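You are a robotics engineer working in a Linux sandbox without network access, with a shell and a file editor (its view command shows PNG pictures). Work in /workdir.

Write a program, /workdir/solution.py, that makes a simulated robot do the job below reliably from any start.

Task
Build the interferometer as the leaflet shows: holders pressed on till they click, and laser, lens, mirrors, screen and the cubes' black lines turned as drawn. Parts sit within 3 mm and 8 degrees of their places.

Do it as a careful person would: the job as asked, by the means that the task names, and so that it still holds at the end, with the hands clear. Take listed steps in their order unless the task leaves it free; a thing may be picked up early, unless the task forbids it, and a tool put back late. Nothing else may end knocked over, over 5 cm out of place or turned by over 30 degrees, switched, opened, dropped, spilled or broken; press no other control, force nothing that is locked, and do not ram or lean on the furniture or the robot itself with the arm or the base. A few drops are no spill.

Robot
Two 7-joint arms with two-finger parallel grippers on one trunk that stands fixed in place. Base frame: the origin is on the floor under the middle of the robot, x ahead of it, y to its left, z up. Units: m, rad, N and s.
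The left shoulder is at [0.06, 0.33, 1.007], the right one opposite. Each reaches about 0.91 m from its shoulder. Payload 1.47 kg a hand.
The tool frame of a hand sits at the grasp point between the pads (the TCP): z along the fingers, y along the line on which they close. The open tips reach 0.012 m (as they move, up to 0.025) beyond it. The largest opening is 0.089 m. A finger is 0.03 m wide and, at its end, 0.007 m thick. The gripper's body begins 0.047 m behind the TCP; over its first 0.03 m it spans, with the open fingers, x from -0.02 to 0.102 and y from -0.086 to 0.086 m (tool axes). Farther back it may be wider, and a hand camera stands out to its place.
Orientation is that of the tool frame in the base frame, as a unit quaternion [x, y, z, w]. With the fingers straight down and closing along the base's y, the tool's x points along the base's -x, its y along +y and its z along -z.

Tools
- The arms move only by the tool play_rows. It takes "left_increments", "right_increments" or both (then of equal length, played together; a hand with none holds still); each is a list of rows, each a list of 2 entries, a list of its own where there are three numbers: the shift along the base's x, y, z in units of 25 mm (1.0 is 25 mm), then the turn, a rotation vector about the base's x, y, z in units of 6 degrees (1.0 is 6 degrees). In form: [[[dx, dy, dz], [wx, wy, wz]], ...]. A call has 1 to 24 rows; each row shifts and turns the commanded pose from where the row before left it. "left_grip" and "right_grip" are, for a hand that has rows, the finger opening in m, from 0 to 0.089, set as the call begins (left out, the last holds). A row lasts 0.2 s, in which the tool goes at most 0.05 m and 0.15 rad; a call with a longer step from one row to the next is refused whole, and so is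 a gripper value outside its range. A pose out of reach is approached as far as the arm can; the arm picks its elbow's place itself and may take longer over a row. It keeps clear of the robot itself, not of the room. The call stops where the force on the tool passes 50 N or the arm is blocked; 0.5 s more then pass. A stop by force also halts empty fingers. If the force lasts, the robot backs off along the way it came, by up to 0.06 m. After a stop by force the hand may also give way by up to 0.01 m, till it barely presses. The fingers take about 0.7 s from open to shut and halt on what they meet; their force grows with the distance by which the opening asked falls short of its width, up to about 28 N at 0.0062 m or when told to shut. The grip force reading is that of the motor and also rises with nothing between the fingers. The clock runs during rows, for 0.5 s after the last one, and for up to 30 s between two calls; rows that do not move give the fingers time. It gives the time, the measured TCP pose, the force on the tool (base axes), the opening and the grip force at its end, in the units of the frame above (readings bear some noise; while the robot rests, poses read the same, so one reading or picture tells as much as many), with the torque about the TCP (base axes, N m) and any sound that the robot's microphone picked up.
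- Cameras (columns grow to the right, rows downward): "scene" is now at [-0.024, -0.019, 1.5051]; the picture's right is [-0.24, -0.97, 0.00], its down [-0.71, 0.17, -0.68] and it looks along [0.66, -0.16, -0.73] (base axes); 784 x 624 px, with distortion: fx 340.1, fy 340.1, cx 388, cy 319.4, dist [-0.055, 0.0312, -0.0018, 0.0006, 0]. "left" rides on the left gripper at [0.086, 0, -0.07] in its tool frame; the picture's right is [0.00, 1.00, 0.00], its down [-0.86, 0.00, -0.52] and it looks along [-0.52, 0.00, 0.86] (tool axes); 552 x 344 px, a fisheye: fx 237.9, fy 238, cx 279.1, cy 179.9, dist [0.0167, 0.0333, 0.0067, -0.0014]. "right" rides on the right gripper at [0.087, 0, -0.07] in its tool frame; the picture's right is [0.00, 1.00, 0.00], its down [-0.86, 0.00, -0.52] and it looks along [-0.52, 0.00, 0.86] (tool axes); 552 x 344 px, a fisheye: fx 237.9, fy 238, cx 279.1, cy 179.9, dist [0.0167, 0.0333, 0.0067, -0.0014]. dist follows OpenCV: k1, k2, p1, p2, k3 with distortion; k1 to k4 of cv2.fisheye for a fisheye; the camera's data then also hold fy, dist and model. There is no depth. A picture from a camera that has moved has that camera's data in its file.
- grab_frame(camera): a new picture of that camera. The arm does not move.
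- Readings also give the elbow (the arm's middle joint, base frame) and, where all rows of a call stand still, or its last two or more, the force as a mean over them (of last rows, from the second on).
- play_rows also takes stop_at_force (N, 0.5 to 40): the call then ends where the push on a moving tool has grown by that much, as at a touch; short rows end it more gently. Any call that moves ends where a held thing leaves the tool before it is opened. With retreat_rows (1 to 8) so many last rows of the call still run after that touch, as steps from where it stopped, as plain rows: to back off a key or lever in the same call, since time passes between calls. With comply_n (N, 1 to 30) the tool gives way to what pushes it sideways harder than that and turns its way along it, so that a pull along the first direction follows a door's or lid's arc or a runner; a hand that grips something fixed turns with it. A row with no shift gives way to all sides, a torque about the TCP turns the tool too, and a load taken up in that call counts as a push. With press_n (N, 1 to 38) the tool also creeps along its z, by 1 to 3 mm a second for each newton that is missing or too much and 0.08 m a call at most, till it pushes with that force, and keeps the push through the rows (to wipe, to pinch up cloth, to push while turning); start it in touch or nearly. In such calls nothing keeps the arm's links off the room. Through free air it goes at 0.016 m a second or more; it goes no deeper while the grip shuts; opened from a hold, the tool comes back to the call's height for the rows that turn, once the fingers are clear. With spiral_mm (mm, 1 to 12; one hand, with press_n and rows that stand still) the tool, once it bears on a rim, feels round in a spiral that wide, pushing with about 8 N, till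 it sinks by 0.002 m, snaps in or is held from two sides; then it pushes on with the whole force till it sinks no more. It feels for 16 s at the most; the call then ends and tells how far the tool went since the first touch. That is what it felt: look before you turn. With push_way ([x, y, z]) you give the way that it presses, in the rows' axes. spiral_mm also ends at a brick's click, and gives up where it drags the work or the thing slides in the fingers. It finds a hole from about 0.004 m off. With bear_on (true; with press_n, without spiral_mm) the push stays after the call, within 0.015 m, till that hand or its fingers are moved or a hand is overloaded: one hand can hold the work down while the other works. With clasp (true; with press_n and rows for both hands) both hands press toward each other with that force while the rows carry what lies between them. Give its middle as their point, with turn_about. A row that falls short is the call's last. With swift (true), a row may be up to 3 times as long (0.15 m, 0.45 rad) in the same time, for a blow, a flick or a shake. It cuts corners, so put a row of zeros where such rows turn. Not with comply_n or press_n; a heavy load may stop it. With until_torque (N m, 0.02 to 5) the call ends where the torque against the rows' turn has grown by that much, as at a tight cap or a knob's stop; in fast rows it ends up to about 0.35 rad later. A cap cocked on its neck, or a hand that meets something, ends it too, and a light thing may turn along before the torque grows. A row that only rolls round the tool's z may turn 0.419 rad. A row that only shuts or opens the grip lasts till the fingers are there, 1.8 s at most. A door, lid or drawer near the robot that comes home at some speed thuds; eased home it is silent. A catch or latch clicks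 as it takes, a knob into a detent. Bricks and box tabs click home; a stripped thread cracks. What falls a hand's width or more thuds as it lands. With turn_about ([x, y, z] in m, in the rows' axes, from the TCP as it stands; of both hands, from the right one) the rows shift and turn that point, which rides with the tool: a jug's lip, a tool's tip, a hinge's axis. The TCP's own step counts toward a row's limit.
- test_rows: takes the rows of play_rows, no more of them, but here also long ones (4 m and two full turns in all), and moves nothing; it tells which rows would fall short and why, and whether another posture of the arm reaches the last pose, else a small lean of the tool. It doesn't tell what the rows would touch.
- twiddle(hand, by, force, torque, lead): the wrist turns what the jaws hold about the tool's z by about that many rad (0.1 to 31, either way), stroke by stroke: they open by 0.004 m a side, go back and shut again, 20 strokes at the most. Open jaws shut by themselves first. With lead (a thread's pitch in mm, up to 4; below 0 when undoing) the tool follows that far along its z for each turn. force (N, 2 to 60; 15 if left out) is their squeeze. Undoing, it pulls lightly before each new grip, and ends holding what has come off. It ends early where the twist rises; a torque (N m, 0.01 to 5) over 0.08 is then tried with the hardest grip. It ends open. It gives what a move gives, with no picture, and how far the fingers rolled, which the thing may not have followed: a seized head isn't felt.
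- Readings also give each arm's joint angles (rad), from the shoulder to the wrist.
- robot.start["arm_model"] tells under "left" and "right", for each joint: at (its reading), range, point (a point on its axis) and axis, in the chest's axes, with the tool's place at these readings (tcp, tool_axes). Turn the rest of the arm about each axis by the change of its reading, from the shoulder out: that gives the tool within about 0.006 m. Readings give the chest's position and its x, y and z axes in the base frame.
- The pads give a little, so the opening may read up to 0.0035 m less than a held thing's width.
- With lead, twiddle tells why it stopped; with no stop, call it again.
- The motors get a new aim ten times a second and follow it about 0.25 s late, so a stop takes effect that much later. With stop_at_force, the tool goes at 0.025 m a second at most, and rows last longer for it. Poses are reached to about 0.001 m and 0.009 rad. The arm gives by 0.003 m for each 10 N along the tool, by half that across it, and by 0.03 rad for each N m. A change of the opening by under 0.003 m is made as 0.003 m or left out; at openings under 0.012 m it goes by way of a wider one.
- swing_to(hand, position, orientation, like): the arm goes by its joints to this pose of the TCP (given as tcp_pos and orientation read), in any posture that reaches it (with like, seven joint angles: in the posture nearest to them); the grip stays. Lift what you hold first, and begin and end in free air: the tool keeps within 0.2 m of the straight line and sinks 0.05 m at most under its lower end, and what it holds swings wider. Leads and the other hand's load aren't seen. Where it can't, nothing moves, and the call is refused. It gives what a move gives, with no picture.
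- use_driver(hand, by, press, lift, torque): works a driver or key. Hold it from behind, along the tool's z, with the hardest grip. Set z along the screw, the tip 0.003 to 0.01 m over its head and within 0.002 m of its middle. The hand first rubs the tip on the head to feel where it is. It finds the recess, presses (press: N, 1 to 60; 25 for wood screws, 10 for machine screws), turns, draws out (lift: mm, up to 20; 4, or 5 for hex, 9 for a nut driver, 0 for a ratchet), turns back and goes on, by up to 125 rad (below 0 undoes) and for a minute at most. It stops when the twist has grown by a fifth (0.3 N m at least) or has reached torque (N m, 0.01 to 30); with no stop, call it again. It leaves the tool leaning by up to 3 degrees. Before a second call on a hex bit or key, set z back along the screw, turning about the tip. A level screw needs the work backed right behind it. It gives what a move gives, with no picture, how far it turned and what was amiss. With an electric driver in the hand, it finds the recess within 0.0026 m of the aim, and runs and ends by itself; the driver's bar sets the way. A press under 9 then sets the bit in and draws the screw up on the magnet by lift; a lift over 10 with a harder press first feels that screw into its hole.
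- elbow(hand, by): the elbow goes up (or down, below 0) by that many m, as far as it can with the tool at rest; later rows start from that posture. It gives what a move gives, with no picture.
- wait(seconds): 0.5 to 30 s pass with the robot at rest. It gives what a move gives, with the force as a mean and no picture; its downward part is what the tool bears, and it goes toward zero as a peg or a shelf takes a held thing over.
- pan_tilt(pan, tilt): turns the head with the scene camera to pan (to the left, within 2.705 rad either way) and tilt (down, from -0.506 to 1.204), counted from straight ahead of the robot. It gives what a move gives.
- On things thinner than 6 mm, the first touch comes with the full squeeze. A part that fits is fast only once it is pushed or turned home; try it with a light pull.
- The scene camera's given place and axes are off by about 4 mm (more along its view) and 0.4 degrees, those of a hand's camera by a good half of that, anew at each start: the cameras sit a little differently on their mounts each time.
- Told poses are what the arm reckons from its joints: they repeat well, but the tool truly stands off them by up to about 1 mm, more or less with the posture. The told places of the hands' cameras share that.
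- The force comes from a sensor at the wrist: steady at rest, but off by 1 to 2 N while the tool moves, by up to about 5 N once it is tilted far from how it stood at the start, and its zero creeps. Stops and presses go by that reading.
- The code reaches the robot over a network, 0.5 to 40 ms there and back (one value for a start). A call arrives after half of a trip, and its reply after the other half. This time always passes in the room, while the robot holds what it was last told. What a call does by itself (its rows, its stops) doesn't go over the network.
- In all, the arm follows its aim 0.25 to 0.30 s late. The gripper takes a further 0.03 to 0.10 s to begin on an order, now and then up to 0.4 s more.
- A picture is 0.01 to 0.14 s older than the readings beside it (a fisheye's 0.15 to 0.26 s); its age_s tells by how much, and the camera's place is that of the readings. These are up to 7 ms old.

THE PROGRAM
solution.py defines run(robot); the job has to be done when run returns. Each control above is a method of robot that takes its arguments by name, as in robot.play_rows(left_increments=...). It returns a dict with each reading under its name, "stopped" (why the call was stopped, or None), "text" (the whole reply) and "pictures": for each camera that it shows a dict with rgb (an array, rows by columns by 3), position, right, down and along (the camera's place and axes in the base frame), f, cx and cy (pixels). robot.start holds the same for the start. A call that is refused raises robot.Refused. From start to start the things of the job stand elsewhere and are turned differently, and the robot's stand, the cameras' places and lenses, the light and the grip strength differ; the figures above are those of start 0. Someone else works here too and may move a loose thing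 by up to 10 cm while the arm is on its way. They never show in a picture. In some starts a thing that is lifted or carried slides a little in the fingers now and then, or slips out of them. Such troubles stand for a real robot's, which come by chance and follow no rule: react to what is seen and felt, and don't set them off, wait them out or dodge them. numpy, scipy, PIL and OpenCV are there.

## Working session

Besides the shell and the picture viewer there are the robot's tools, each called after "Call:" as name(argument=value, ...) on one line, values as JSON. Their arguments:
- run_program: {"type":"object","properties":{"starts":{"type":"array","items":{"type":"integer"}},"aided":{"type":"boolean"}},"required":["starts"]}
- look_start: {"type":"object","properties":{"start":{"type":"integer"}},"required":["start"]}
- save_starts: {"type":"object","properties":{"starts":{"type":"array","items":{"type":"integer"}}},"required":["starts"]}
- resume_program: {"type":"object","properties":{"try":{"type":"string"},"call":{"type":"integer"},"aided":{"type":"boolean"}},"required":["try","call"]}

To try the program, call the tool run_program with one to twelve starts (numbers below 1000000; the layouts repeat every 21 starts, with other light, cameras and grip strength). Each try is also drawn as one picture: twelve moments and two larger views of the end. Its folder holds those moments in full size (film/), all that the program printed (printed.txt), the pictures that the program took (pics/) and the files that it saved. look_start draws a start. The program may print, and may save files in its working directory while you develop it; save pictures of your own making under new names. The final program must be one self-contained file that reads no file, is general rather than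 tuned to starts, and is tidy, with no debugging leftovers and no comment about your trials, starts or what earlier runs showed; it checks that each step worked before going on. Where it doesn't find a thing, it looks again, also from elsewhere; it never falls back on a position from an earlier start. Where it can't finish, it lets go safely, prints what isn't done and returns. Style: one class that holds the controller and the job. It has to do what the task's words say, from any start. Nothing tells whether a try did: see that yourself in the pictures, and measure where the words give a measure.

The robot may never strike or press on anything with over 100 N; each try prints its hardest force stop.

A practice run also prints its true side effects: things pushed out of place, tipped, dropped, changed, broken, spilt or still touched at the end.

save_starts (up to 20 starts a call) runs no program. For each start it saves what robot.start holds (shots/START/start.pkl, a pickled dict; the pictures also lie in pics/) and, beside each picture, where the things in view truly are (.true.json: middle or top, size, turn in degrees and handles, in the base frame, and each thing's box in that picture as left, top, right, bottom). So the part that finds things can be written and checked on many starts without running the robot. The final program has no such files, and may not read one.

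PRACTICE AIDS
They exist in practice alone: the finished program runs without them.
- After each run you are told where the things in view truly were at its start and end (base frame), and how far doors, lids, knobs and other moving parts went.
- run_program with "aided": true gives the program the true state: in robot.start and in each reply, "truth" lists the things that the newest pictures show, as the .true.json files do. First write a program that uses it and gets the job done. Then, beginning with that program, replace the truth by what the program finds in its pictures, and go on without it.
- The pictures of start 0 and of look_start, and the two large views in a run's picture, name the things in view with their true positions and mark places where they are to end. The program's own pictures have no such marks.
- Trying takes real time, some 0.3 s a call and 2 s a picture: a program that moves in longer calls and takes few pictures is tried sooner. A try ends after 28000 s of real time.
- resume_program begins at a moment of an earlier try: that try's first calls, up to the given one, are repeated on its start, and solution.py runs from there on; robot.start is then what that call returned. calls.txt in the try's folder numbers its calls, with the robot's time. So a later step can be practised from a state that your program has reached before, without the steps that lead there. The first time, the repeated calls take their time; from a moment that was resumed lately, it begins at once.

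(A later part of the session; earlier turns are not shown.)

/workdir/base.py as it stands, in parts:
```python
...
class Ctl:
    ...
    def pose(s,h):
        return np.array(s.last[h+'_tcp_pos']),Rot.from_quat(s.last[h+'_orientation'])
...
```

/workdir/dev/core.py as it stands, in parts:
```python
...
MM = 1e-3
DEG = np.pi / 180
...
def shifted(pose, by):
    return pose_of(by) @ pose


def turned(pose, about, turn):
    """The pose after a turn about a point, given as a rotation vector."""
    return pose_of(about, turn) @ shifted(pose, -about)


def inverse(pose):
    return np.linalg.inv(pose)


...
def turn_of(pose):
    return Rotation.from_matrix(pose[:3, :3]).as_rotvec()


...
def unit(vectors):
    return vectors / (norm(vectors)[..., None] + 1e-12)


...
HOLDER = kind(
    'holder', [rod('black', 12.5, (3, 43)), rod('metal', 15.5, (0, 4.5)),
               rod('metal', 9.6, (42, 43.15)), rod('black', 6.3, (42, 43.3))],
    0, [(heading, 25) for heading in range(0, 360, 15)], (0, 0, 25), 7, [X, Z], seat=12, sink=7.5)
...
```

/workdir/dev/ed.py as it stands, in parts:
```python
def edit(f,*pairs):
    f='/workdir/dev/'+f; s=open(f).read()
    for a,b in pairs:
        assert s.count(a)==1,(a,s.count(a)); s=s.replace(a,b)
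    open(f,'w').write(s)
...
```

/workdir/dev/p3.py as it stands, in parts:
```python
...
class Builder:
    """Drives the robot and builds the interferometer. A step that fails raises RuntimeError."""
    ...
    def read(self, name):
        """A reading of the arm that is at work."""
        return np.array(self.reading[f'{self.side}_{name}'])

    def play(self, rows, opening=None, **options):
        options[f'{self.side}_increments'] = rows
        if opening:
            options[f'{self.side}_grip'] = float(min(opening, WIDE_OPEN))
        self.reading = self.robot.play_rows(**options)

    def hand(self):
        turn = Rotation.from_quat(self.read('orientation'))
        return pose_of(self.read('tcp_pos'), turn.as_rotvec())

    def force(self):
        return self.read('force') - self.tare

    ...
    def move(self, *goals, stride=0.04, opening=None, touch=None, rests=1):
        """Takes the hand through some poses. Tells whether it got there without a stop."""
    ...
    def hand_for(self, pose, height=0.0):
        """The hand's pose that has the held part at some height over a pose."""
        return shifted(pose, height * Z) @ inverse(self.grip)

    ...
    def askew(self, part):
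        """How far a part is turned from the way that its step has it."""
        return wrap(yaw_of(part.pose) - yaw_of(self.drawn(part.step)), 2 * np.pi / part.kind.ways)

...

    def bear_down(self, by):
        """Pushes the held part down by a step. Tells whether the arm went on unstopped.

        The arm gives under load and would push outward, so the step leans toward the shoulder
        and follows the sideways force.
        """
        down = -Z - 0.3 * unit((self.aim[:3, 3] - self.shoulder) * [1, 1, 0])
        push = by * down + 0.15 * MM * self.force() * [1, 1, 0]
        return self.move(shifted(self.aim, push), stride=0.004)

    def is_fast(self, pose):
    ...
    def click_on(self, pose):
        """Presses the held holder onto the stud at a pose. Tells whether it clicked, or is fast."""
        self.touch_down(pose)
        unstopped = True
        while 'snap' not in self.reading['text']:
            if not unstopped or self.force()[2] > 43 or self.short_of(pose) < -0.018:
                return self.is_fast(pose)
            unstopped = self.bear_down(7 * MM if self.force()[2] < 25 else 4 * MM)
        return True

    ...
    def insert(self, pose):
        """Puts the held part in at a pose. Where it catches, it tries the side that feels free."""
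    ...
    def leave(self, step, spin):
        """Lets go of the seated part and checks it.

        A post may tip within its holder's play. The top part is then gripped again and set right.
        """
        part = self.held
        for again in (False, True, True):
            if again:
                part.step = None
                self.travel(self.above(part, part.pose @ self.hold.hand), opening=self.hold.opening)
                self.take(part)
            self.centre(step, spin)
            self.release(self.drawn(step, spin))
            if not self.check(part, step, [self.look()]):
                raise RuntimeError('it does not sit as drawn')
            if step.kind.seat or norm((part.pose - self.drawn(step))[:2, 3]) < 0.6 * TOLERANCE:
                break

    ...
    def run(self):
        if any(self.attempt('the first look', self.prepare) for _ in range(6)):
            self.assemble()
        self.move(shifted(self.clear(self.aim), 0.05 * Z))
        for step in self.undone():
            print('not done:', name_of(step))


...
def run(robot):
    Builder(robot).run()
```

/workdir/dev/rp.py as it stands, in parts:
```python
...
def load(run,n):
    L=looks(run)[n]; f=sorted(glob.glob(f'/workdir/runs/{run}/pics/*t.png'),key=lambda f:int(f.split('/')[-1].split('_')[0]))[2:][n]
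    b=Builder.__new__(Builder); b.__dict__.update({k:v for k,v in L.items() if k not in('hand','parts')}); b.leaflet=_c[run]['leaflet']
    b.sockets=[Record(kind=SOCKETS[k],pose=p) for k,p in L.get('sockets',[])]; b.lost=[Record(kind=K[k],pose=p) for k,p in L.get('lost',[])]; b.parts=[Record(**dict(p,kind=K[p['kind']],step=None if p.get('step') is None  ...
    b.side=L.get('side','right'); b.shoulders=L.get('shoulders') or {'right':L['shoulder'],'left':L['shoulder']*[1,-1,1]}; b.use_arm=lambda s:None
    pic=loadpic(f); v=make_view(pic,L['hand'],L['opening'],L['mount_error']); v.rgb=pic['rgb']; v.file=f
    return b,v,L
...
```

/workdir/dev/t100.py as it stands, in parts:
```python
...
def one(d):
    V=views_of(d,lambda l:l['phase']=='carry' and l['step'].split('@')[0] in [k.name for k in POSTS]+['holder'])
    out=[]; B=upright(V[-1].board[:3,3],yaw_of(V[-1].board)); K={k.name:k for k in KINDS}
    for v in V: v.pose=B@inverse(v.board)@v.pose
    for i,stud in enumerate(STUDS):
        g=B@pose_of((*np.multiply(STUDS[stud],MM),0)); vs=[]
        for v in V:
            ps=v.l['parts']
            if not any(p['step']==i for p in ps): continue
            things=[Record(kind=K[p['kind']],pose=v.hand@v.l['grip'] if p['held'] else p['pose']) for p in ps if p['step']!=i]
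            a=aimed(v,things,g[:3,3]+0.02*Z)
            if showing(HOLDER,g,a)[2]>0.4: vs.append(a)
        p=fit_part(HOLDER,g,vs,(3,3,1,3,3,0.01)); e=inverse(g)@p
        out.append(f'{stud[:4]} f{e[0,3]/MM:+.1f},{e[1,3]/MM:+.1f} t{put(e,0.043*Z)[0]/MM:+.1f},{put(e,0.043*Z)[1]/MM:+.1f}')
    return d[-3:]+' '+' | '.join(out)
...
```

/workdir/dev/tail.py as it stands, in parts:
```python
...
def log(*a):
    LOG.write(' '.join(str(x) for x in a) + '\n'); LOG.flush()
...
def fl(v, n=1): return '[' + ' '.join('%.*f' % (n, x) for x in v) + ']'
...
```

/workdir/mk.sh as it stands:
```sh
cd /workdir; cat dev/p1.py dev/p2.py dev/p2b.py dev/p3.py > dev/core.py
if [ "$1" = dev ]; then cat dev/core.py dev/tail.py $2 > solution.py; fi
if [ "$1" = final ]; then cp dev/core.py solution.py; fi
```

```bash
cd /workdir && ls runs | tail -12; awk '/== holder@screen/,/== holder@far/' runs/042_start120/log.txt | cut -c1-190 | head -80; python3 dev/t100.py 042
```

```text
040_start118
040_start119
042_start120
042_start121
042_start122
042_start123
042_start124
042_start125
042_start126
042_start127
042_start128
042_start129
== holder@screen
- approach
  #24 t73 8 [792.8 -463.8 828.7] e [85.5 27.8 -111.7] F [0.4 -0.3 0.5] M [0.04 0.07 0.00] w38.5  Q [-17 55 12 63 -14 49 9]    
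  #25 look 9
    board (-0.5 -1.2 -1.1 | -0.1 0.0 -0.0)
    locate holder 0.00 (-9.1 -8.5 0.0 | -0.0 0.0 0.0)
!! ['holder@screen', 'approach'] it is not where it was
- recover
  #26 t75 5 [792.8 -463.9 869.1] e [0.0 -0.2 40.2] F [0.7 -0.2 0.4] M [0.04 0.11 0.01] w38.5  Q [-17 52 12 61 -13 53 9]    
== holder@screen
- approach
- find
  #27 t79 16 [730.5 -479.8 865.9] e [-62.3 -16.1 -2.7] F [0.6 -0.2 0.4] M [0.03 0.09 0.00] w88.8  Q [-12 51 -1 58 1 71 90]    
  #28 look 10
    board (0.6 1.6 1.8 | 0.2 -0.0 0.0)
  #29 t82 12 [756.3 -434.4 868.1] e [25.9 45.4 2.4] F [0.4 -0.5 0.6] M [0.09 0.06 0.00] w88.8  Q [-12 47 7 68 -12 58 37]    
  #30 look 11
    board (-0.3 -0.1 -0.2 | -0.1 -0.0 -0.1)
  #31 t85 10 [792.8 -464.9 869.5] e [36.2 -30.5 1.5] F [0.0 0.4 0.5] M [-0.05 0.03 -0.02] w88.8  Q [-27 51 23 67 -12 46 -20]    
  #32 look 12
    board (0.1 -0.5 -0.2 | -0.0 -0.1 0.0)
  #33 t89 19 [739.8 -435.4 866.3] e [-53.0 29.5 -3.1] F [0.3 -0.3 0.1] M [0.04 0.04 0.00] w88.8  Q [-27 57 37 56 -31 76 -123]    
  #34 look 13
    board (0.0 0.7 0.2 | -0.0 0.2 0.0)
    anyhow 0.65 at [790 -547 764] up [0.00 0.00 1.00]
  #35 t105 8 [729.4 -503.2 865.4] e [-10.3 -67.7 -0.5] F [0.3 -0.4 0.2] M [0.06 0.05 0.00] w88.8  Q [-30 57 32 54 -27 76 -100]    
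  #36 look 14
  #37 t108 12 [740.6 -577.0 868.5] e [11.4 -74.0 3.0] F [0.0 -0.3 0.6] M [0.04 0.01 0.00] w88.8  Q [-39 55 29 58 -13 61 -49]    
  #38 look 15
    board (0.2 -0.2 -0.7 | -0.0 -0.2 0.0)
  #39 t111 10 [787.1 -545.3 868.9] e [46.3 31.7 0.3] F [0.5 0.1 0.3] M [-0.01 0.07 -0.01] w88.8  Q [-24 51 12 64 -13 45 8]    
  #40 look 16
    board (-0.5 -0.3 0.9 | -0.0 0.1 -0.0)
  #41 t116 19 [713.5 -548.5 865.5] e [-73.7 -3.0 -3.6] F [0.3 -0.4 0.4] M [0.06 0.04 0.00] w88.8  Q [-14 53 -9 56 7 72 112]    
  #42 look 17
    board (0.9 0.0 0.1 | 0.1 0.0 0.0)
    anyhow 0.67 at [790 -547 763] up [0.00 0.00 1.00]
    found at [790 -547 763] up [0.00 0.00 1.00]
  #43 t134 21 [787.0 -545.3 830.2] e [73.3 3.6 -35.3] F [0.2 -0.2 0.3] M [0.04 0.03 0.01] w38.9  Q [-21 56 9 61 -13 46 13]    
  #44 look 18
    board (-0.6 -0.1 -0.9 | -0.1 -0.1 -0.0)
    locate holder 0.71 (-0.2 0.2 -0.1 | 0.1 0.1 3.0)
    plan lean 18 width 25.0 cost 2.2 
- take
  #45 t138 12 [787.7 -545.2 775.3] e [0.7 0.2 -54.8] F [0.2 -0.3 0.2] M [0.04 0.03 0.01] w38.9 T Q [-21 61 8 61 -13 41 13]    
  #46 t139 3 [787.6 -545.2 775.3] e [0.9 0.1 -0.2] F [0.3 -0.6 0.2] M [0.05 0.06 0.01] w25.5  Q [-21 61 8 61 -13 41 13]    
- carry
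  #47 t143 17 [746.5 -371.0 834.5] e [-40.2 174.3 59.0] F [-0.1 -0.3 0.0] M [0.04 0.00 0.01] w25.5  Q [-12 40 11 89 -17 36 21]    
  #48 look 19
    board (0.1 -0.1 0.6 | 0.0 0.1 -0.0)
    grip change [-0.1 -0.3 -0.0] contact [0.1 0.2 -0.1]
- insert
  #49 t146 8 [745.4 -370.0 803.7] e [-0.9 0.8 -30.8] F [0.2 -0.4 -0.1] M [0.05 0.05 0.02] w25.5 T Q [-11 43 10 90 -18 31 23]    
  #50 t147 5 [746.4 -370.1 798.8] e [0.7 0.1 -5.0] F [0.4 -0.1 0.6] M [-0.01 0.03 -0.01] w25.5 T Q [-11 43 10 90 -18 31 23] stopped in row 3 TOUCH   
  #51 t148 3 [745.9 -370.1 798.4] e [-0.5 0.0 -0.4] F [0.0 -0.3 7.9] M [0.06 0.06 0.01] w25.5  Q [-11 43 10 91 -19 30 23]    
  #52 t149 3 [745.1 -370.4 796.5] e [0.7 -0.5 4.7] F [-1.5 -1.2 13.1] M [0.04 0.03 0.00] w25.5  Q [-11 43 9 91 -19 29 23]    
  #53 t151 3 [744.7 -370.1 795.6] e [2.4 -0.3 10.8] F [-3.5 -1.1 20.4] M [-0.03 0.08 -0.01] w25.5  Q [-11 43 9 92 -19 28 24]    
  #54 t152 3 [744.6 -370.4 790.3] e [4.6 -0.6 12.5] F [2.7 -1.4 19.7] M [-0.05 0.08 -0.05] w25.2  Q [-10 43 9 92 -19 27 24] heard: snap SNAP  
- release
  #55 t153 5 [744.7 -370.4 790.3] e [7.3 -0.6 19.5] F [1.0 -0.4 0.9] M [-0.06 0.04 -0.12] w25.2  Q [-10 43 9 92 -19 27 24]    
  #56 t155 3 [744.7 -370.4 790.2] e [0.1 0.0 -0.1] F [0.7 -0.3 0.7] M [0.05 0.13 0.01] w38.9  Q [-10 43 9 92 -19 27 24]    
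  #57 t157 8 [743.5 -370.5 847.3] e [-1.1 -0.1 57.0] F [0.0 -0.3 0.4] M [0.04 0.02 0.02] w38.9  Q [-12 37 10 92 -17 33 22]    
== holder@second cube
- approach
  #58 t160 11 [745.2 -530.5 828.2] e [1.1 -160.0 -19.2] F [0.4 -0.3 0.7] M [0.04 0.08 0.00] w38.9  Q [-22 53 9 64 -9 56 7]    
  #59 look 20
    board (-0.6 -0.1 -0.5 | -0.1 0.0 0.0)
    locate holder 0.74 (-0.4 0.7 0.1 | 0.1 0.1 7.9)
    plan lean 8 width 25.0 cost 0.9 
- take
  #60 t164 12 [745.1 -529.0 773.6] e [-0.1 1.4 -54.4] F [0.1 -0.3 0.8] M [0.04 0.03 0.00] w38.9 T Q [-21 57 9 65 -9 50 8]    
  #61 t165 3 [745.1 -529.0 773.5] e [0.2 0.6 -0.1] F [0.0 -0.3 0.7] M [0.04 0.03 0.00] w25.5  Q [-21 57 9 65 -9 50 8]    
- carry
  #62 t169 18 [674.5 -353.2 833.3] e [-70.4 176.4 59.7] F [0.2 -0.1 0.1] M [0.00 0.05 0.00] w25.5  Q [-17 32 17 99 -13 43 4]    
  #63 look 21
    board (0.7 0.4 0.3 | 0.1 -0.0 0.0)
    grip change [-0.0 0.5 -0.0] contact [0.3 0.1 -0.4]
- insert
  #64 t172 8 [673.8 -354.6 802.2] e [-0.5 -1.2 -31.1] F [0.2 0.1 0.0] M [-0.02 0.04 0.00] w25.5 T Q [-17 36 16 100 -14 40 4]    
  #65 t174 5 [674.7 -354.2 796.6] e [0.7 0.3 -5.6] F [0.1 -0.5 1.0] M [0.03 0.02 0.00] w25.5 T Q [-17 36 16 99 -14 39 4] stopped in row 4 TOUCH   
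120 scre f+0.0,+0.4 t+0.5,-1.9 | seco f-0.4,+0.1 t+0.0,+0.0 | far  f-0.4,+0.1 t+0.1,-0.0 | near f+0.5,-0.3 t+0.1,-0.0 | firs f+0.1,+0.2 t+0.1,+0.0 | lens f-0.4,+0.2 t+0.1,-0.1 | lase f-0.0,+0.5 t+0.3,+0.2
121 scre f-0.0,+0.2 t+0.7,-0.6 | seco f+0.0,+0.3 t+0.0,-0.3 | far  f+0.2,+0.2 t+0.1,-0.1 | near f+0.4,-0.4 t+0.2,-0.8 | firs f+0.1,-0.2 t+0.2,-0.3 | lens f-0.4,+0.0 t-0.0,-0.5 | lase f+0.4,+0.4 t+0.3,+0.2
122 scre f-0.4,+0.2 t+0.0,-0.8 | seco f-0.1,+0.2 t-0.1,+0.0 | far  f-0.3,+0.2 t+0.1,-0.0 | near f+0.1,-0.1 t+0.2,-0.1 | firs f+0.2,-0.2 t+0.1,+0.0 | lens f-0.4,-0.3 t+0.0,+0.0 | lase f+0.1,-0.0 t+0.2,+0.4
123 scre f-0.6,+0.1 t+0.1,-0.1 | seco f-0.3,+0.3 t+0.3,-1.6 | far  f-0.4,+0.1 t+0.1,-0.0 | near f+0.4,-0.4 t+0.2,-0.1 | firs f-0.0,-0.0 t+0.1,+0.0 | lens f+0.4,+0.6 t+0.1,-0.0 | lase f+0.1,+0.7 t+0.3,+0.1
124 scre f+0.4,+0.2 t+0.1,-0.0 | seco f+0.5,-0.1 t+0.0,+0.1 | far  f-0.4,-0.1 t+0.1,-0.0 | near f+0.0,-0.4 t-0.2,+0.2 | firs f-0.1,+0.2 t-0.2,+0.1 | lens f+0.3,+0.1 t+0.1,+0.0 | lase f-1.1,-0.5 t+0.2,+0.1
125 scre f-0.7,+0.3 t+0.0,-0.8 | seco f-0.3,+0.1 t+0.1,-0.0 | far  f-0.6,+0.0 t+0.1,-0.0 | near f+0.0,-0.1 t+0.2,-0.1 | firs f+0.4,-0.2 t+0.7,-0.3 | lens f-0.8,+0.5 t-0.2,+0.1 | lase f-0.1,+0.6 t+0.2,+0.1
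126 scre f+0.4,+0.2 t+0.2,-0.2 | seco f+0.2,-0.3 t-0.1,-0.8 | far  f-0.2,+0.3 t+0.1,-0.1 | near f-0.3,+0.2 t+0.3,-0.2 | firs f+0.1,-0.0 t+0.2,-0.1 | lens f-0.2,+0.3 t+0.0,+0.0 | lase f+0.4,+0.9 t+0.3,+0.1
127 scre f+0.1,+0.3 t+0.1,-0.1 | seco f+0.0,-0.4 t+0.1,-0.8 | far  f+0.2,+0.1 t+0.0,-0.1 | near f-0.0,-0.5 t+0.1,+0.1 | firs f-0.2,-0.2 t+0.1,+0.0 | lens f-0.8,-0.3 t+0.0,-0.0 | lase f+0.5,+0.5 t+0.8,+0.0
128 scre f-0.1,+0.2 t+0.7,-0.9 | seco f+0.4,+0.3 t+0.4,-0.3 | far  f-0.6,+0.2 t+0.1,-0.1 | near f+0.3,-0.2 t+0.2,-0.2 | firs f-0.2,+0.2 t-0.4,+0.1 | lens f-0.4,-0.2 t+0.1,-0.0 | lase f+0.3,+0.6 t+0.3,-0.2
129 scre f-0.0,-0.1 t+0.1,-0.1 | seco f-0.4,+0.3 t+0.1,-0.3 | far  f-0.6,+0.2 t+0.2,-0.9 | near f+0.1,-0.0 t+0.1,-0.1 | firs f+0.2,-0.1 t-0.0,+0.2 | lens f-0.3,+0.4 t+0.2,-0.0 | lase f+0.4,+0.5 t+0.5,-0.0
```

```bash
cd /workdir && sed -n 1,140p dev/p1.py
```

```text
"""Builds the Mach-Zehnder interferometer of the leaflet, guided by the hand cameras.

The right arm finds the board by its dots and the parts by matching their shapes and colours to its
pictures. It then works through the leaflet: a holder counts once it has clicked or withstands a
pull, any other part once it is seen to sit as drawn. What has slipped or been moved is looked for
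and taken anew; the left arm only helps with what lies out of the right one's reach.

Poses are 4 x 4 matrices in the base frame. A part's own frame has its origin in the middle of
its foot, z up and x along its longer side. The board's frame lies in the middle of its top,
with x along the long side toward the screen's end and y toward the label.
"""
import heapq
from copy import copy
from functools import cache
from itertools import islice, takewhile
from types import SimpleNamespace as Record

import cv2
import numpy as np
from scipy.ndimage import maximum_filter
from scipy.optimize import least_squares
from scipy.spatial import ConvexHull, KDTree
from scipy.spatial.transform import Rotation

MM = 1e-3
DEG = np.pi / 180
X, Y, Z = np.eye(3)


def changed(record, **fields):
    return Record(**{**vars(record), **fields})


# ---------------------------------------------------------------- poses

def pose_of(place=(0, 0, 0), turn=(0, 0, 0)):
    """The pose at a place, turned by a rotation vector."""
    pose = np.eye(4)
    pose[:3, :3] = cv2.Rodrigues(np.array(turn, float))[0]
    pose[:3, 3] = place
    return pose


def upright(place, yaw):
    return pose_of(place, yaw * Z)


def shifted(pose, by):
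    return pose_of(by) @ pose


def turned(pose, about, turn):
    """The pose after a turn about a point, given as a rotation vector."""
    return pose_of(about, turn) @ shifted(pose, -about)


def inverse(pose):
    return np.linalg.inv(pose)


def put(pose, points):
    return points @ pose[:3, :3].T + pose[:3, 3]


def turn_of(pose):
    return Rotation.from_matrix(pose[:3, :3]).as_rotvec()


def yaw_of(pose):
    return np.arctan2(pose[1, 0] - pose[0, 1], pose[0, 0] + pose[1, 1])


def heading_of(hand):
    return np.arctan2(hand[0, 1], -hand[1, 1])


def wrap(angle, period=2 * np.pi):
    return (angle + period / 2) % period - period / 2


def norm(vectors):
    return np.linalg.norm(vectors, axis=-1)


def unit(vectors):
    return vectors / (norm(vectors)[..., None] + 1e-12)


def lattice(xs, ys=None):
    """The points of a level grid, as rows."""
    return np.array([(x, y, 0.0) for x in xs for y in (xs if ys is None else ys)])


def spread_out(places, gap):
    """The places, without those that are within a gap of an earlier one."""
    kept = []
    while len(places):
        kept.append(places[0])
        places = places[norm(places - places[0]) > gap]
    return kept


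def is_near(one, other, angle=6 * DEG, gap=4 * MM):
    change = inverse(one) @ other
    return norm(change[:3, 3]) < gap and norm(turn_of(change)) < angle


def is_standing(pose):
    return pose[2, 2] > np.cos(12 * DEG)


def hand_pose(place, heading, lean=0.0):
    """Fingers down, the camera's side toward `heading`, the tips swung that way by `lean`."""
    return upright(place, heading) @ pose_of(turn=-lean * Y) @ np.diag([1.0, -1, -1, 1])


# ---------------------------------------------------------------- shapes, in mm

# Lower and upper bounds of log(red / green), log(blue / green) and log(brightness),
# each counted from the table's own colour.
COLOURS = {
    'bench': ((-0.08, -0.12, -1), (0.08, 0.12, 0.5)),
    'black': ((-0.05, -0.30, -9), (0.60, 0.30, -0.45)),
    'dark': ((0.16, -0.25, -9), (0.55, 0.25, -0.25)),
    'metal': ((0.20, -0.30, -1.3), (0.55, 0.15, 9)),
    'white': ((0.20, -0.20, -0.5), (0.45, 0.22, 9)),
    'mirror': ((-9, -0.45, -9), (0.62, 9, 9)),
    'glass': ((0.07, -0.08, -1.3), (0.28, 0.20, 9)),
    'blue': ((-9, 0.33, -9), (0.32, 9, 9)),
    'green': ((-9, -9, -9), (0.0, -0.25, 9)),
    'red': ((0.88, -0.8, -9), (9, 0.2, 9)),
    'orange': ((0.58, -9, -9), (1.2, -0.30, 9)),
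    'brass': ((0.40, -9, -9), (0.90, -0.40, 9)),
}
BENCH_COLOUR, WHITE = np.ravel(COLOURS['bench']), np.ravel(COLOURS['white'])
FACETS = 20


def prism(colour, outline, low, high, axis=2):
    """A convex solid: its bounding planes, points on its edges and spots on its faces.
```

```bash
cd /workdir && cp dev/p3.py dev/old/p3_before043.py && cat > /tmp/e1.py <<'EOF'
import sys; sys.path.insert(0,'dev')
from ed import *
edit('p3.py',
('''    def bear_down(self, by):
        """Pushes the held part down by a step. Tells whether the arm went on unstopped.
''','''    def bear_down(self, by, turn=(0, 0, 0)):
        """Pushes the hand down by a step, with a turn. Tells whether the arm went on unstopped.
'''),
('''        return self.move(shifted(self.aim, push), stride=0.004)
''','''        return self.move(shifted(turned(self.aim, self.aim[:3, 3], turn), push), stride=0.004)
'''),
('''        """Presses the held holder onto the stud at a pose. Tells whether it clicked, or is fast."""
''','''        """Presses the held holder onto the stud at a pose. Tells whether it clicked, or is fast.

        The hand tips under the load. It is turned back, lest the holder click on askew.
        """
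'''),
('''            unstopped = self.bear_down(7 * MM if self.force()[2] < 25 else 4 * MM)
''','''            back = turn_of(self.hand_for(pose) @ inverse(self.hand()))
            unstopped = self.bear_down(7 * MM if self.force()[2] < 25 else 4 * MM, back)
'''),
('''        """Lets go of the seated part and checks it.

        A post may tip within its holder's play. The top part is then gripped again and set right.
        """
''','''        """Lets go of the seated part and checks it. A top part that sits aside is set right."""
'''))
EOF
python3 /tmp/e1.py; cat dev/h_few.py; cat dev/ed.py; cat dev/t98.py | head -30; cat dev/t97.py; cat dev/e040.txt
```

```text
TRIES = 9
def edit(f,*pairs):
    f='/workdir/dev/'+f; s=open(f).read()
    for a,b in pairs:
        assert s.count(a)==1,(a,s.count(a)); s=s.replace(a,b)
    open(f,'w').write(s)
def between(f,a,b,new):
    f='/workdir/dev/'+f; s=open(f).read(); assert s.count(a)==1,a; i=s.index(a); j=s.index(b,i) if b else len(s); open(f,'w').write(s[:i]+new+s[j:])
import sys,glob,json,pickle,numpy as np
sys.path.insert(0,'/workdir/dev')
from core import *
from PIL import Image
from multiprocessing import Pool
def loadpic(f):
    p=json.load(open(f[:-4]+'.json')); p['rgb']=np.array(Image.open(f).convert('RGB')); return p
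def cam(p):
    T=pose_of(p['position']); T[:3,:3]=Rotation.from_matrix(np.c_[p['right'],p['down'],p['along']]).as_matrix(); return T
def setup(line,run='040'):
    s,bx,by,bt=map(float,line.split('|')[0].split()); s=int(s)
    files=sorted(glob.glob(f'/workdir/runs/{run}_start{s}/pics/*right.png'),key=lambda f:int(f.split('/')[-1].split('_')[0]))[1:]
    st=pickle.load(open(f'/workdir/shots/{s}/start.pkl','rb'))
    M=inverse(pose_of(st['right_tcp_pos'],Rotation.from_quat(st['right_orientation']).as_rotvec()))@cam(st['pictures']['right'])
    T=upright((bx*MM,by*MM,BENCH_HEIGHT+BOARD_THICKNESS),bt*DEG)
    def view(f,err,w=0.089):
        p=loadpic(f); v=make_view(p,cam(p)@inverse(M),w,err); v.board=fit_board(v,T,(9*MM,7*MM,5*MM)); v.name=f.split('/')[-1][:3]; v.rgb=p['rgb']; return v
    V=[v for v in (view(f,np.eye(4)) for f in files[:4]) if v.board is not None]
    err,board=fit_mount(V,T,T[2,3])
    b=Builder(Record(start=st)); b.board=board
    return s,b,files,lambda f,w=0.089:view(f,err,w)
def one(line):
    s,b,files,view=setup(line); out=[f'--- {s}']
    V=[view(f,0.045) for f in files[-26:-3]]+[view(f) for f in files[-3:]]
    board=b.board
    for step in STEPS[-6:]:
        row=[]
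        for v in V:
            b.board=v.board if v.board is not None else board
            g=b.drawn(step); m=put(g,step.kind.middle); h=v.hand[:3,3]-m
import sys,glob,json,pickle,numpy as np
sys.path.insert(0,'/workdir')
from solution import *
from PIL import Image
from multiprocessing import Pool
def loadpic(f):
    p=json.load(open(f[:-4]+'.json')); p['rgb']=np.array(Image.open(f).convert('RGB')); return p
def cam(p):
    T=pose_of(p['position']); T[:3,:3]=Rotation.from_matrix(np.c_[p['right'],p['down'],p['along']]).as_matrix(); return T
def one(line):
    s,bx,by,bt=map(float,line.split('|')[0].split()); s=int(s)
    files=sorted(glob.glob(f'/workdir/runs/040_start{s}/pics/*right.png'),key=lambda f:int(f.split('/')[-1].split('_')[0]))[1:]
    st=pickle.load(open(f'/workdir/shots/{s}/start.pkl','rb'))
    M=inverse(pose_of(st['right_tcp_pos'],Rotation.from_quat(st['right_orientation']).as_rotvec()))@cam(st['pictures']['right'])
    T=upright((bx*MM,by*MM,BENCH_HEIGHT+BOARD_THICKNESS),bt*DEG)
    def view(f,err):
        p=loadpic(f); v=make_view(p,cam(p)@inverse(M),0.089,err); v.board=fit_board(v,T,(9*MM,7*MM,5*MM)); return v
    V=[v for v in (view(f,np.eye(4)) for f in files[:4]+files[-3:]) if v.board is not None]
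    err,board=fit_mount(V,T,T[2,3])
    V=[view(f,err) for f in files[-3:]]
    for v in V:
        if v.board is not None: v.pose=board@inverse(v.board)@v.pose
    b=Builder(Record(start=st)); b.board=board
    things=[Record(kind=x.kind,pose=b.drawn(x),step=x) for x in STEPS]; out=[]
    for stud in STUDS:
        t=[t for t in things if t.step.stud==stud][-1]
        sc,p=locate(t.kind,t.pose,V,[o for o in things if o is not t],0.004,10,(6,6,0.5,0.5,0.5,8))
        d=board[:3,:3].T@(put(p,t.kind.middle)-put(t.pose,t.kind.middle))/MM
        out.append(f'{stud[:6]} {d[0]:+.1f},{d[1]:+.1f} {wrap(yaw_of(p)-yaw_of(t.pose))/DEG:+.0f}d'); t.e=norm(d)
    return f"{s} grid-middle {((inverse(T)@board)[:2,3]/MM).round(1)} yaw {yaw_of(board)/DEG:.1f} worst {max(getattr(t,'e',0) for t in things):.1f} | "+'; '.join(out)
if __name__=='__main__':
    print('\n'.join(Pool(4).map(one,list(open('/workdir/dev/e040.txt')))))
104 736 -255 -104|687 -128 797 -103;670 -201 809 -13;652 -273 797 -14;627 -351 807 121;732 -287 807 -58;707 -364 797 -13;780 -382 799 -104;686 -133 832 -103;708 -364 832 -103;633 -348 838 121;653 -273 832 -104;725 -292 838 -58;781 -382 845 -104;687 -128 778 0;652 -274 778 0
111 727 -193 -88|646 -84 797 -88;649 -159 809 2;652 -233 797 2;649 -315 807 137;732 -224 807 -39;728 -306 797 -178;805 -303 799 -87;646 -89 832 -87;727 -306 833 92;655 -309 838 137;652 -234 832 92;726 -231 838 -39;805 -303 845 -87;646 -84 778 0;652 -234 778 0
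112 746 -167 -96|682 -47 797 -97;674 -122 809 -6;666 -196 797 -6;651 -276 807 128;748 -198 807 -52;731 -279 798 -6;807 -287 799 -95;682 -52 832 -96;731 -279 833 -96;658 -270 838 128;666 -196 832 -96;742 -202 838 -52;807 -287 845 -95;674 -122 778 0;658 -271 778 0
113 741 -235 -86|656 -129 797 -85;661 -204 809 5;667 -278 797 5;667 -360 807 140;747 -266 807 -41;747 -347 797 -176;822 -342 799 -86;657 -134 832 -85;748 -347 832 -86;672 -353 838 140;667 -278 832 95;741 -273 838 -41;822 -343 845 -86;656 -129 778 0;667 -278 778 0
114 636 -323 -104|589 -196 797 -103;570 -269 809 -14;554 -341 797 -14;527 -418 807 121;634 -354 807 -59;607 -432 797 -14;680 -450 799 -104;587 -200 832 -103;608 -431 832 76;535 -414 838 121;555 -342 833 -104;627 -359 838 -59;681 -450 845 -104;588 -196 778 0;553 -341 779 0
115 694 -273 -96|629 -153 797 -96;621 -228 809 -6;614 -303 797 -6;599 -383 807 130;695 -304 807 -50;680 -385 797 -5;755 -393 799 -96;628 -158 832 -96;680 -384 832 -95;606 -377 838 129;614 -302 832 -96;690 -309 838 -50;755 -393 845 -96;629 -153 778 0;613 -302 778 0
116 677 -326 -101|622 -201 797 -101;608 -274 809 -10;594 -348 797 -10;573 -426 807 124;675 -357 807 -56;653 -436 797 -11;727 -450 799 -101;621 -206 832 -101;654 -435 832 -101;580 -422 838 124;594 -348 832 -100;668 -362 838 -56;727 -450 845 -101;608 -274 778 0;580 -422 778 0
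117 665 -341 -109|630 -209 797 -110;605 -280 809 -19;580 -351 797 -20;548 -425 807 116;658 -372 807 -63;626 -447 797 -19;697 -472 799 -109;629 -214 832 -110;626 -446 832 -110;556 -421 838 116;580 -351 832 -110;651 -377 838 -64;697 -472 845 -109;630 -210 778 0;580 -351 778 0
118 748 -202 -94|680 -84 797 -95;674 -159 809 -4;668 -234 797 -5;657 -314 807 131;750 -234 807 -49;738 -314 797 -4;812 -320 799 -94;680 -89 832 -95;738 -314 832 -94;663 -309 838 131;668 -234 832 -95;743 -239 838 -49;813 -320 845 -94;674 -159 778 0;663 -308 778 0
119 742 -250 -98|680 -128 797 -97;670 -202 809 172;725 -361 797 173;742 -281 807 -52;643 -356 807 127;660 -276 797 82;799 -371 799 -97;679 -133 832 -97;725 -360 832 -97;650 -351 838 127;661 -276 832 82;735 -286 838 -52;800 -371 845 -97;670 -202 778 0;650 -351 778 0
```

```bash
cd /workdir && cat > dev/h_hold.py <<'EOF'
def harness(b):
    und = Builder.undone; bd = Builder.bear_down; co = Builder.click_on
    Builder.undone = lambda self: [s for s in und(self) if s.kind is HOLDER]
    def click_on(self, pose):
        b._p = pose; r = co(self, pose); b._p = None; return r
    def bear_down(self, *a):
        r = bd(self, *a)
        if getattr(b, '_p', None) is not None:
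            want = self.hand_for(b._p); rad = unit((want[:3, 3] - self.shoulder) * [1, 1, 0]); t = turn_of(self.hand() @ inverse(want)) / DEG; e = (self.hand() - want)[:3, 3] / MM
            ta = turn_of(self.aim @ inverse(want)) / DEG
            log('    PRESS pitch %.2f roll %.2f yaw %.2f | aim pitch %.2f roll %.2f | rad %.1f side %.1f z %.1f' % (t @ np.cross(Z, rad), t @ rad, t[2], ta @ np.cross(Z, rad), ta @ rad, e @ rad, e @ np.cross(Z, rad), e[2]), 'F', fl(self.force()), 'M', fl(self.read('torque'), 2), 'SNAP' if 'snap' in self.reading['text'] else '')
        return r
    Builder.click_on = click_on; Builder.bear_down = bear_down
    b.run()
EOF
sed -e "s/lambda l:l\['phase'\]=='carry' and l\['step'\].split('@')\[0\] in \[k.name for k in POSTS\]+\['holder'\]/lambda l:l['step']=='inspect' or l['phase']=='carry'/" dev/t100.py > dev/t102.py
sh mk.sh dev dev/h_hold.py; python3 -c "import solution"
```

```text
(no output)
```

Call:
run_program(starts=[120,123,126,128])

```text
start 120: the program ran to its end; ended at 270 s after 143 calls; force stops 0; side effects: none; picture: runs/043_start120/film.png
truly, at the start (base frame, m): breadboard middle [0.702, -0.244, 0.752], turned -103.0 degrees; laser cradle middle [0.719, 0.055, 0.773], turned -93.0 degrees; lens post middle [0.714, -0.035, 0.785], turned -93.0 degrees; cube table middle [0.57, -0.027, 0.773], turned -93.0 degrees; kinematic mount middle [0.652, -0.031, 0.783], turned -93.0 degrees; kinematic mount middle [0.657, 0.058, 0.783], turned -93.0 degrees; cube table middle [0.786, -0.038, 0.773], turned -93.0 degrees; screen clip middle [0.575, 0.063, 0.775], turned -93.0 degrees; laser module middle [0.506, -0.32, 0.752], turned -116.0 degrees; beam splitter cube middle [0.538, -0.156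, 0.752], turned -96.0 degrees; mirror slide middle [0.557, -0.594, 0.763], turned -93.0 degrees; beam splitter cube middle [0.52, -0.255, 0.752], turned -73.0 degrees; mirror slide middle [0.622, -0.598, 0.763], turned -93.0 degrees; viewing screen middle [0.687, -0.601, 0.77], turned -93.0 degrees; click-on post holder middle [0.503, -0.45, 0.761], turned -62.0 degrees; click-on post holder middle [0.591, -0.461, 0.761], turned -97.0 degrees
truly, at the end (base frame, m): breadboard middle [0.702, -0.244, 0.752], turned -103.0 degrees; laser cradle middle [0.719, 0.055, 0.773], turned -93.0 degrees; lens post middle [0.714, -0.035, 0.785], turned -93.0 degrees; cube table middle [0.57, -0.027, 0.773], turned -93.0 degrees; kinematic mount middle [0.652, -0.031, 0.783], turned -93.0 degrees; kinematic mount middle [0.657, 0.058, 0.783], turned -93.0 degrees; cube table middle [0.786, -0.038, 0.773], turned -93.0 degrees; screen clip middle [0.575, 0.063, 0.775], turned -93.0 degrees; laser module middle [0.506, -0.32, 0.752], turned -116.0 degrees; beam splitter cube middle [0.538, -0.156, 0.752], turned -96.0 degrees; mirror slide middle [0.557, -0.594, 0.763], turned -93.0 degrees; beam splitter cube middle [0.52, -0.255, 0.752], turned -73.0 degrees; mirror slide middle [0.622, -0.598, 0.763], turned -93.0 degrees; viewing screen middle [0.687, -0.601, 0.77], turned -93.0 degrees; click-on post holder middle [0.652, -0.118, 0.778], turned -21.0 degrees; click-on post holder middle [0.619, -0.264, 0.778], turned -87.0 degrees
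      ~^^^^^^^^^^^^^^^
  File "solution.py", line 2029, in check
    spin -= wrap(spin, 2 * np.pi / model.ways)
                       ~~~~~~~~~~^~~~~~~~~~~~
ZeroDivisionError: float division by zero

real 476 s, cpu 53 s, calls 143

start 123: the program ran to its end; ended at 276 s after 148 calls; force stops 1, the hardest at 50 N; side effects: none; picture: runs/043_start123/film.png
truly, at the start (base frame, m): breadboard middle [0.719, -0.187, 0.752], turned -97.0 degrees; laser cradle middle [0.71, 0.107, 0.773], turned -89.0 degrees; lens post middle [0.713, 0.017, 0.785], turned -89.0 degrees; cube table middle [0.569, 0.013, 0.773], turned -89.0 degrees; kinematic mount middle [0.651, 0.015, 0.783], turned -89.0 degrees; kinematic mount middle [0.648, 0.105, 0.783], turned -89.0 degrees; cube table middle [0.785, 0.018, 0.773], turned -89.0 degrees; screen clip middle [0.566, 0.103, 0.775], turned -89.0 degrees; laser module middle [0.535, -0.274, 0.752], turned -55.0 degrees; beam splitter cube middle [0.528, -0.06, 0.752], turned -103.0 degrees; mirror slide middle [0.598, -0.553, 0.763], turned -89.0 degrees; beam splitter cube middle [0.525, -0.188, 0.752], turned -64.0 degrees; mirror slide middle [0.663, -0.552, 0.763], turned -89.0 degrees; viewing screen middle [0.728, -0.55, 0.77], turned -89.0 degrees; click-on post holder middle [0.541, -0.403, 0.761], turned -92.0 degrees; click-on post holder middle [0.638, -0.397, 0.761], turned -87.0 degrees
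truly, at the end (base frame, m): breadboard middle [0.719, -0.187, 0.752], turned -97.0 degrees; laser cradle middle [0.71, 0.107, 0.773], turned -89.0 degrees; lens post middle [0.713, 0.017, 0.785], turned -89.0 degrees; cube table middle [0.569, 0.013, 0.773], turned -89.0 degrees; kinematic mount middle [0.651, 0.015, 0.783], turned -89.0 degrees; kinematic mount middle [0.648, 0.105, 0.783], turned -89.0 degrees; cube table middle [0.785, 0.018, 0.773], turned -89.0 degrees; screen clip middle [0.566, 0.103, 0.775], turned -89.0 degrees; laser module middle [0.535, -0.274, 0.752], turned -55.0 degrees; beam splitter cube middle [0.528, -0.06, 0.752], turned -103.0 degrees; mirror slide middle [0.598, -0.553, 0.763], turned -89.0 degrees; beam splitter cube middle [0.525, -0.188, 0.752], turned -64.0 degrees; mirror slide middle [0.663, -0.552, 0.763], turned -89.0 degrees; viewing screen middle [0.728, -0.55, 0.77], turned -89.0 degrees; click-on post holder middle [0.657, -0.065, 0.778], turned -47.0 degrees; click-on post holder middle [0.638, -0.214, 0.778], turned -72.0 degrees
      ~^^^^^^^^^^^^^^^
  File "solution.py", line 2029, in check
    spin -= wrap(spin, 2 * np.pi / model.ways)
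                       ~~~~~~~~~~^~~~~~~~~~~~
ZeroDivisionError: float division by zero

real 486 s, cpu 53 s, calls 148

start 126: the program ran to its end; ended at 726 s after 274 calls; force stops 3, the hardest at 54 N; side effects: none; picture: runs/043_start126/film.png
truly, at the start (base frame, m): breadboard middle [0.693, -0.217, 0.752], turned -93.0 degrees; laser cradle middle [0.728, 0.07, 0.773], turned -92.0 degrees; lens post middle [0.725, -0.02, 0.785], turned -92.0 degrees; cube table middle [0.581, -0.016, 0.773], turned -92.0 degrees; kinematic mount middle [0.663, -0.019, 0.783], turned -92.0 degrees; kinematic mount middle [0.666, 0.071, 0.783], turned -92.0 degrees; cube table middle [0.797, -0.023, 0.773], turned -92.0 degrees; screen clip middle [0.584, 0.074, 0.775], turned -92.0 degrees; laser module middle [0.534, -0.364, 0.752], turned -71.0 degrees; beam splitter cube middle [0.548, -0.116, 0.752], turned -84.0 degrees; mirror slide middle [0.579, -0.583, 0.763], turned -92.0 degrees; beam splitter cube middle [0.542, -0.288, 0.752], turned -84.0 degrees; mirror slide middle [0.644, -0.585, 0.763], turned -92.0 degrees; viewing screen middle [0.709, -0.587, 0.77], turned -92.0 degrees; click-on post holder middle [0.547, -0.431, 0.761], turned -79.0 degrees; click-on post holder middle [0.605, -0.407, 0.761], turned -75.0 degrees
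truly, at the end (base frame, m): breadboard middle [0.693, -0.217, 0.752], turned -93.0 degrees; laser cradle middle [0.728, 0.07, 0.773], turned -92.0 degrees; lens post middle [0.725, -0.02, 0.785], turned -92.0 degrees; cube table middle [0.581, -0.016, 0.773], turned -92.0 degrees; kinematic mount middle [0.663, -0.019, 0.783], turned -92.0 degrees; kinematic mount middle [0.666, 0.071, 0.783], turned -92.0 degrees; cube table middle [0.797, -0.023, 0.773], turned -92.0 degrees; screen clip middle [0.584, 0.074, 0.775], turned -92.0 degrees; laser module middle [0.534, -0.363, 0.753], turned -70.0 degrees; beam splitter cube middle [0.548, -0.116, 0.752], turned -84.0 degrees; mirror slide middle [0.579, -0.583, 0.763], turned -92.0 degrees; beam splitter cube middle [0.542, -0.288, 0.752], turned -84.0 degrees; mirror slide middle [0.644, -0.585, 0.763], turned -92.0 degrees; viewing screen middle [0.709, -0.587, 0.77], turned -92.0 degrees; click-on post holder middle [0.618, -0.175, 0.778], turned -17.0 degrees; click-on post holder middle [0.609, -0.325, 0.778], turned -75.0 degrees
the holder for the far mirror: stopped in row 6 (right hand): the held thing left the tool; the commanded pose is now the measured one
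the holder for the laser: stopped in row 16 (right hand): the held thing left the tool; the commanded pose is now the measured one
      ~^^^^^^^^^^^^^^^
  File "solution.py", line 2029, in check
    spin -= wrap(spin, 2 * np.pi / model.ways)
                       ~~~~~~~~~~^~~~~~~~~~~~
ZeroDivisionError: float division by zero

real 1229 s, cpu 419 s, calls 274

start 128: the program ran to its end; ended at 410 s after 182 calls; force stops 1, the hardest at 50 N; side effects: none; picture: runs/043_start128/film.png
truly, at the start (base frame, m): breadboard middle [0.705, -0.244, 0.752], turned -90.0 degrees; laser cradle middle [0.752, 0.04, 0.773], turned -94.0 degrees; lens post middle [0.746, -0.05, 0.785], turned -94.0 degrees; cube table middle [0.602, -0.04, 0.773], turned -94.0 degrees; kinematic mount middle [0.684, -0.045, 0.783], turned -94.0 degrees; kinematic mount middle [0.691, 0.044, 0.783], turned -94.0 degrees; cube table middle [0.818, -0.055, 0.773], turned -94.0 degrees; screen clip middle [0.609, 0.05, 0.775], turned -94.0 degrees; laser module middle [0.542, -0.328, 0.752], turned -86.0 degrees; beam splitter cube middle [0.551, -0.14, 0.752], turned -93.0 degrees; mirror slide middle [0.577, -0.606, 0.763], turned -94.0 degrees; beam splitter cube middle [0.544, -0.186, 0.752], turned -94.0 degrees; mirror slide middle [0.642, -0.611, 0.763], turned -94.0 degrees; viewing screen middle [0.707, -0.616, 0.77], turned -94.0 degrees; click-on post holder middle [0.574, -0.443, 0.761], turned -84.0 degrees; click-on post holder middle [0.633, -0.439, 0.761], turned -78.0 degrees
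truly, at the end (base frame, m): breadboard middle [0.705, -0.244, 0.752], turned -90.0 degrees; laser cradle middle [0.752, 0.04, 0.773], turned -94.0 degrees; lens post middle [0.746, -0.05, 0.785], turned -94.0 degrees; cube table middle [0.602, -0.04, 0.773], turned -94.0 degrees; kinematic mount middle [0.684, -0.045, 0.783], turned -94.0 degrees; kinematic mount middle [0.691, 0.044, 0.783], turned -94.0 degrees; cube table middle [0.818, -0.055, 0.773], turned -94.0 degrees; screen clip middle [0.609, 0.05, 0.775], turned -94.0 degrees; laser module middle [0.542, -0.328, 0.752], turned -86.0 degrees; beam splitter cube middle [0.551, -0.14, 0.752], turned -93.0 degrees; mirror slide middle [0.577, -0.606, 0.763], turned -94.0 degrees; beam splitter cube middle [0.544, -0.186, 0.752], turned -94.0 degrees; mirror slide middle [0.642, -0.611, 0.763], turned -94.0 degrees; viewing screen middle [0.707, -0.616, 0.77], turned -94.0 degrees; click-on post holder middle [0.628, -0.206, 0.778], turned -50.0 degrees; click-on post holder middle [0.628, -0.356, 0.778], turned -73.0 degrees
the holder for the far mirror: stopped in row 5 (right hand): the held thing left the tool; the commanded pose is now the measured one
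      ~^^^^^^^^^^^^^^^
  File "solution.py", line 2029, in check
    spin -= wrap(spin, 2 * np.pi / model.ways)
                       ~~~~~~~~~~^~~~~~~~~~~~
ZeroDivisionError: float division by zero

real 668 s, cpu 152 s, calls 182
```

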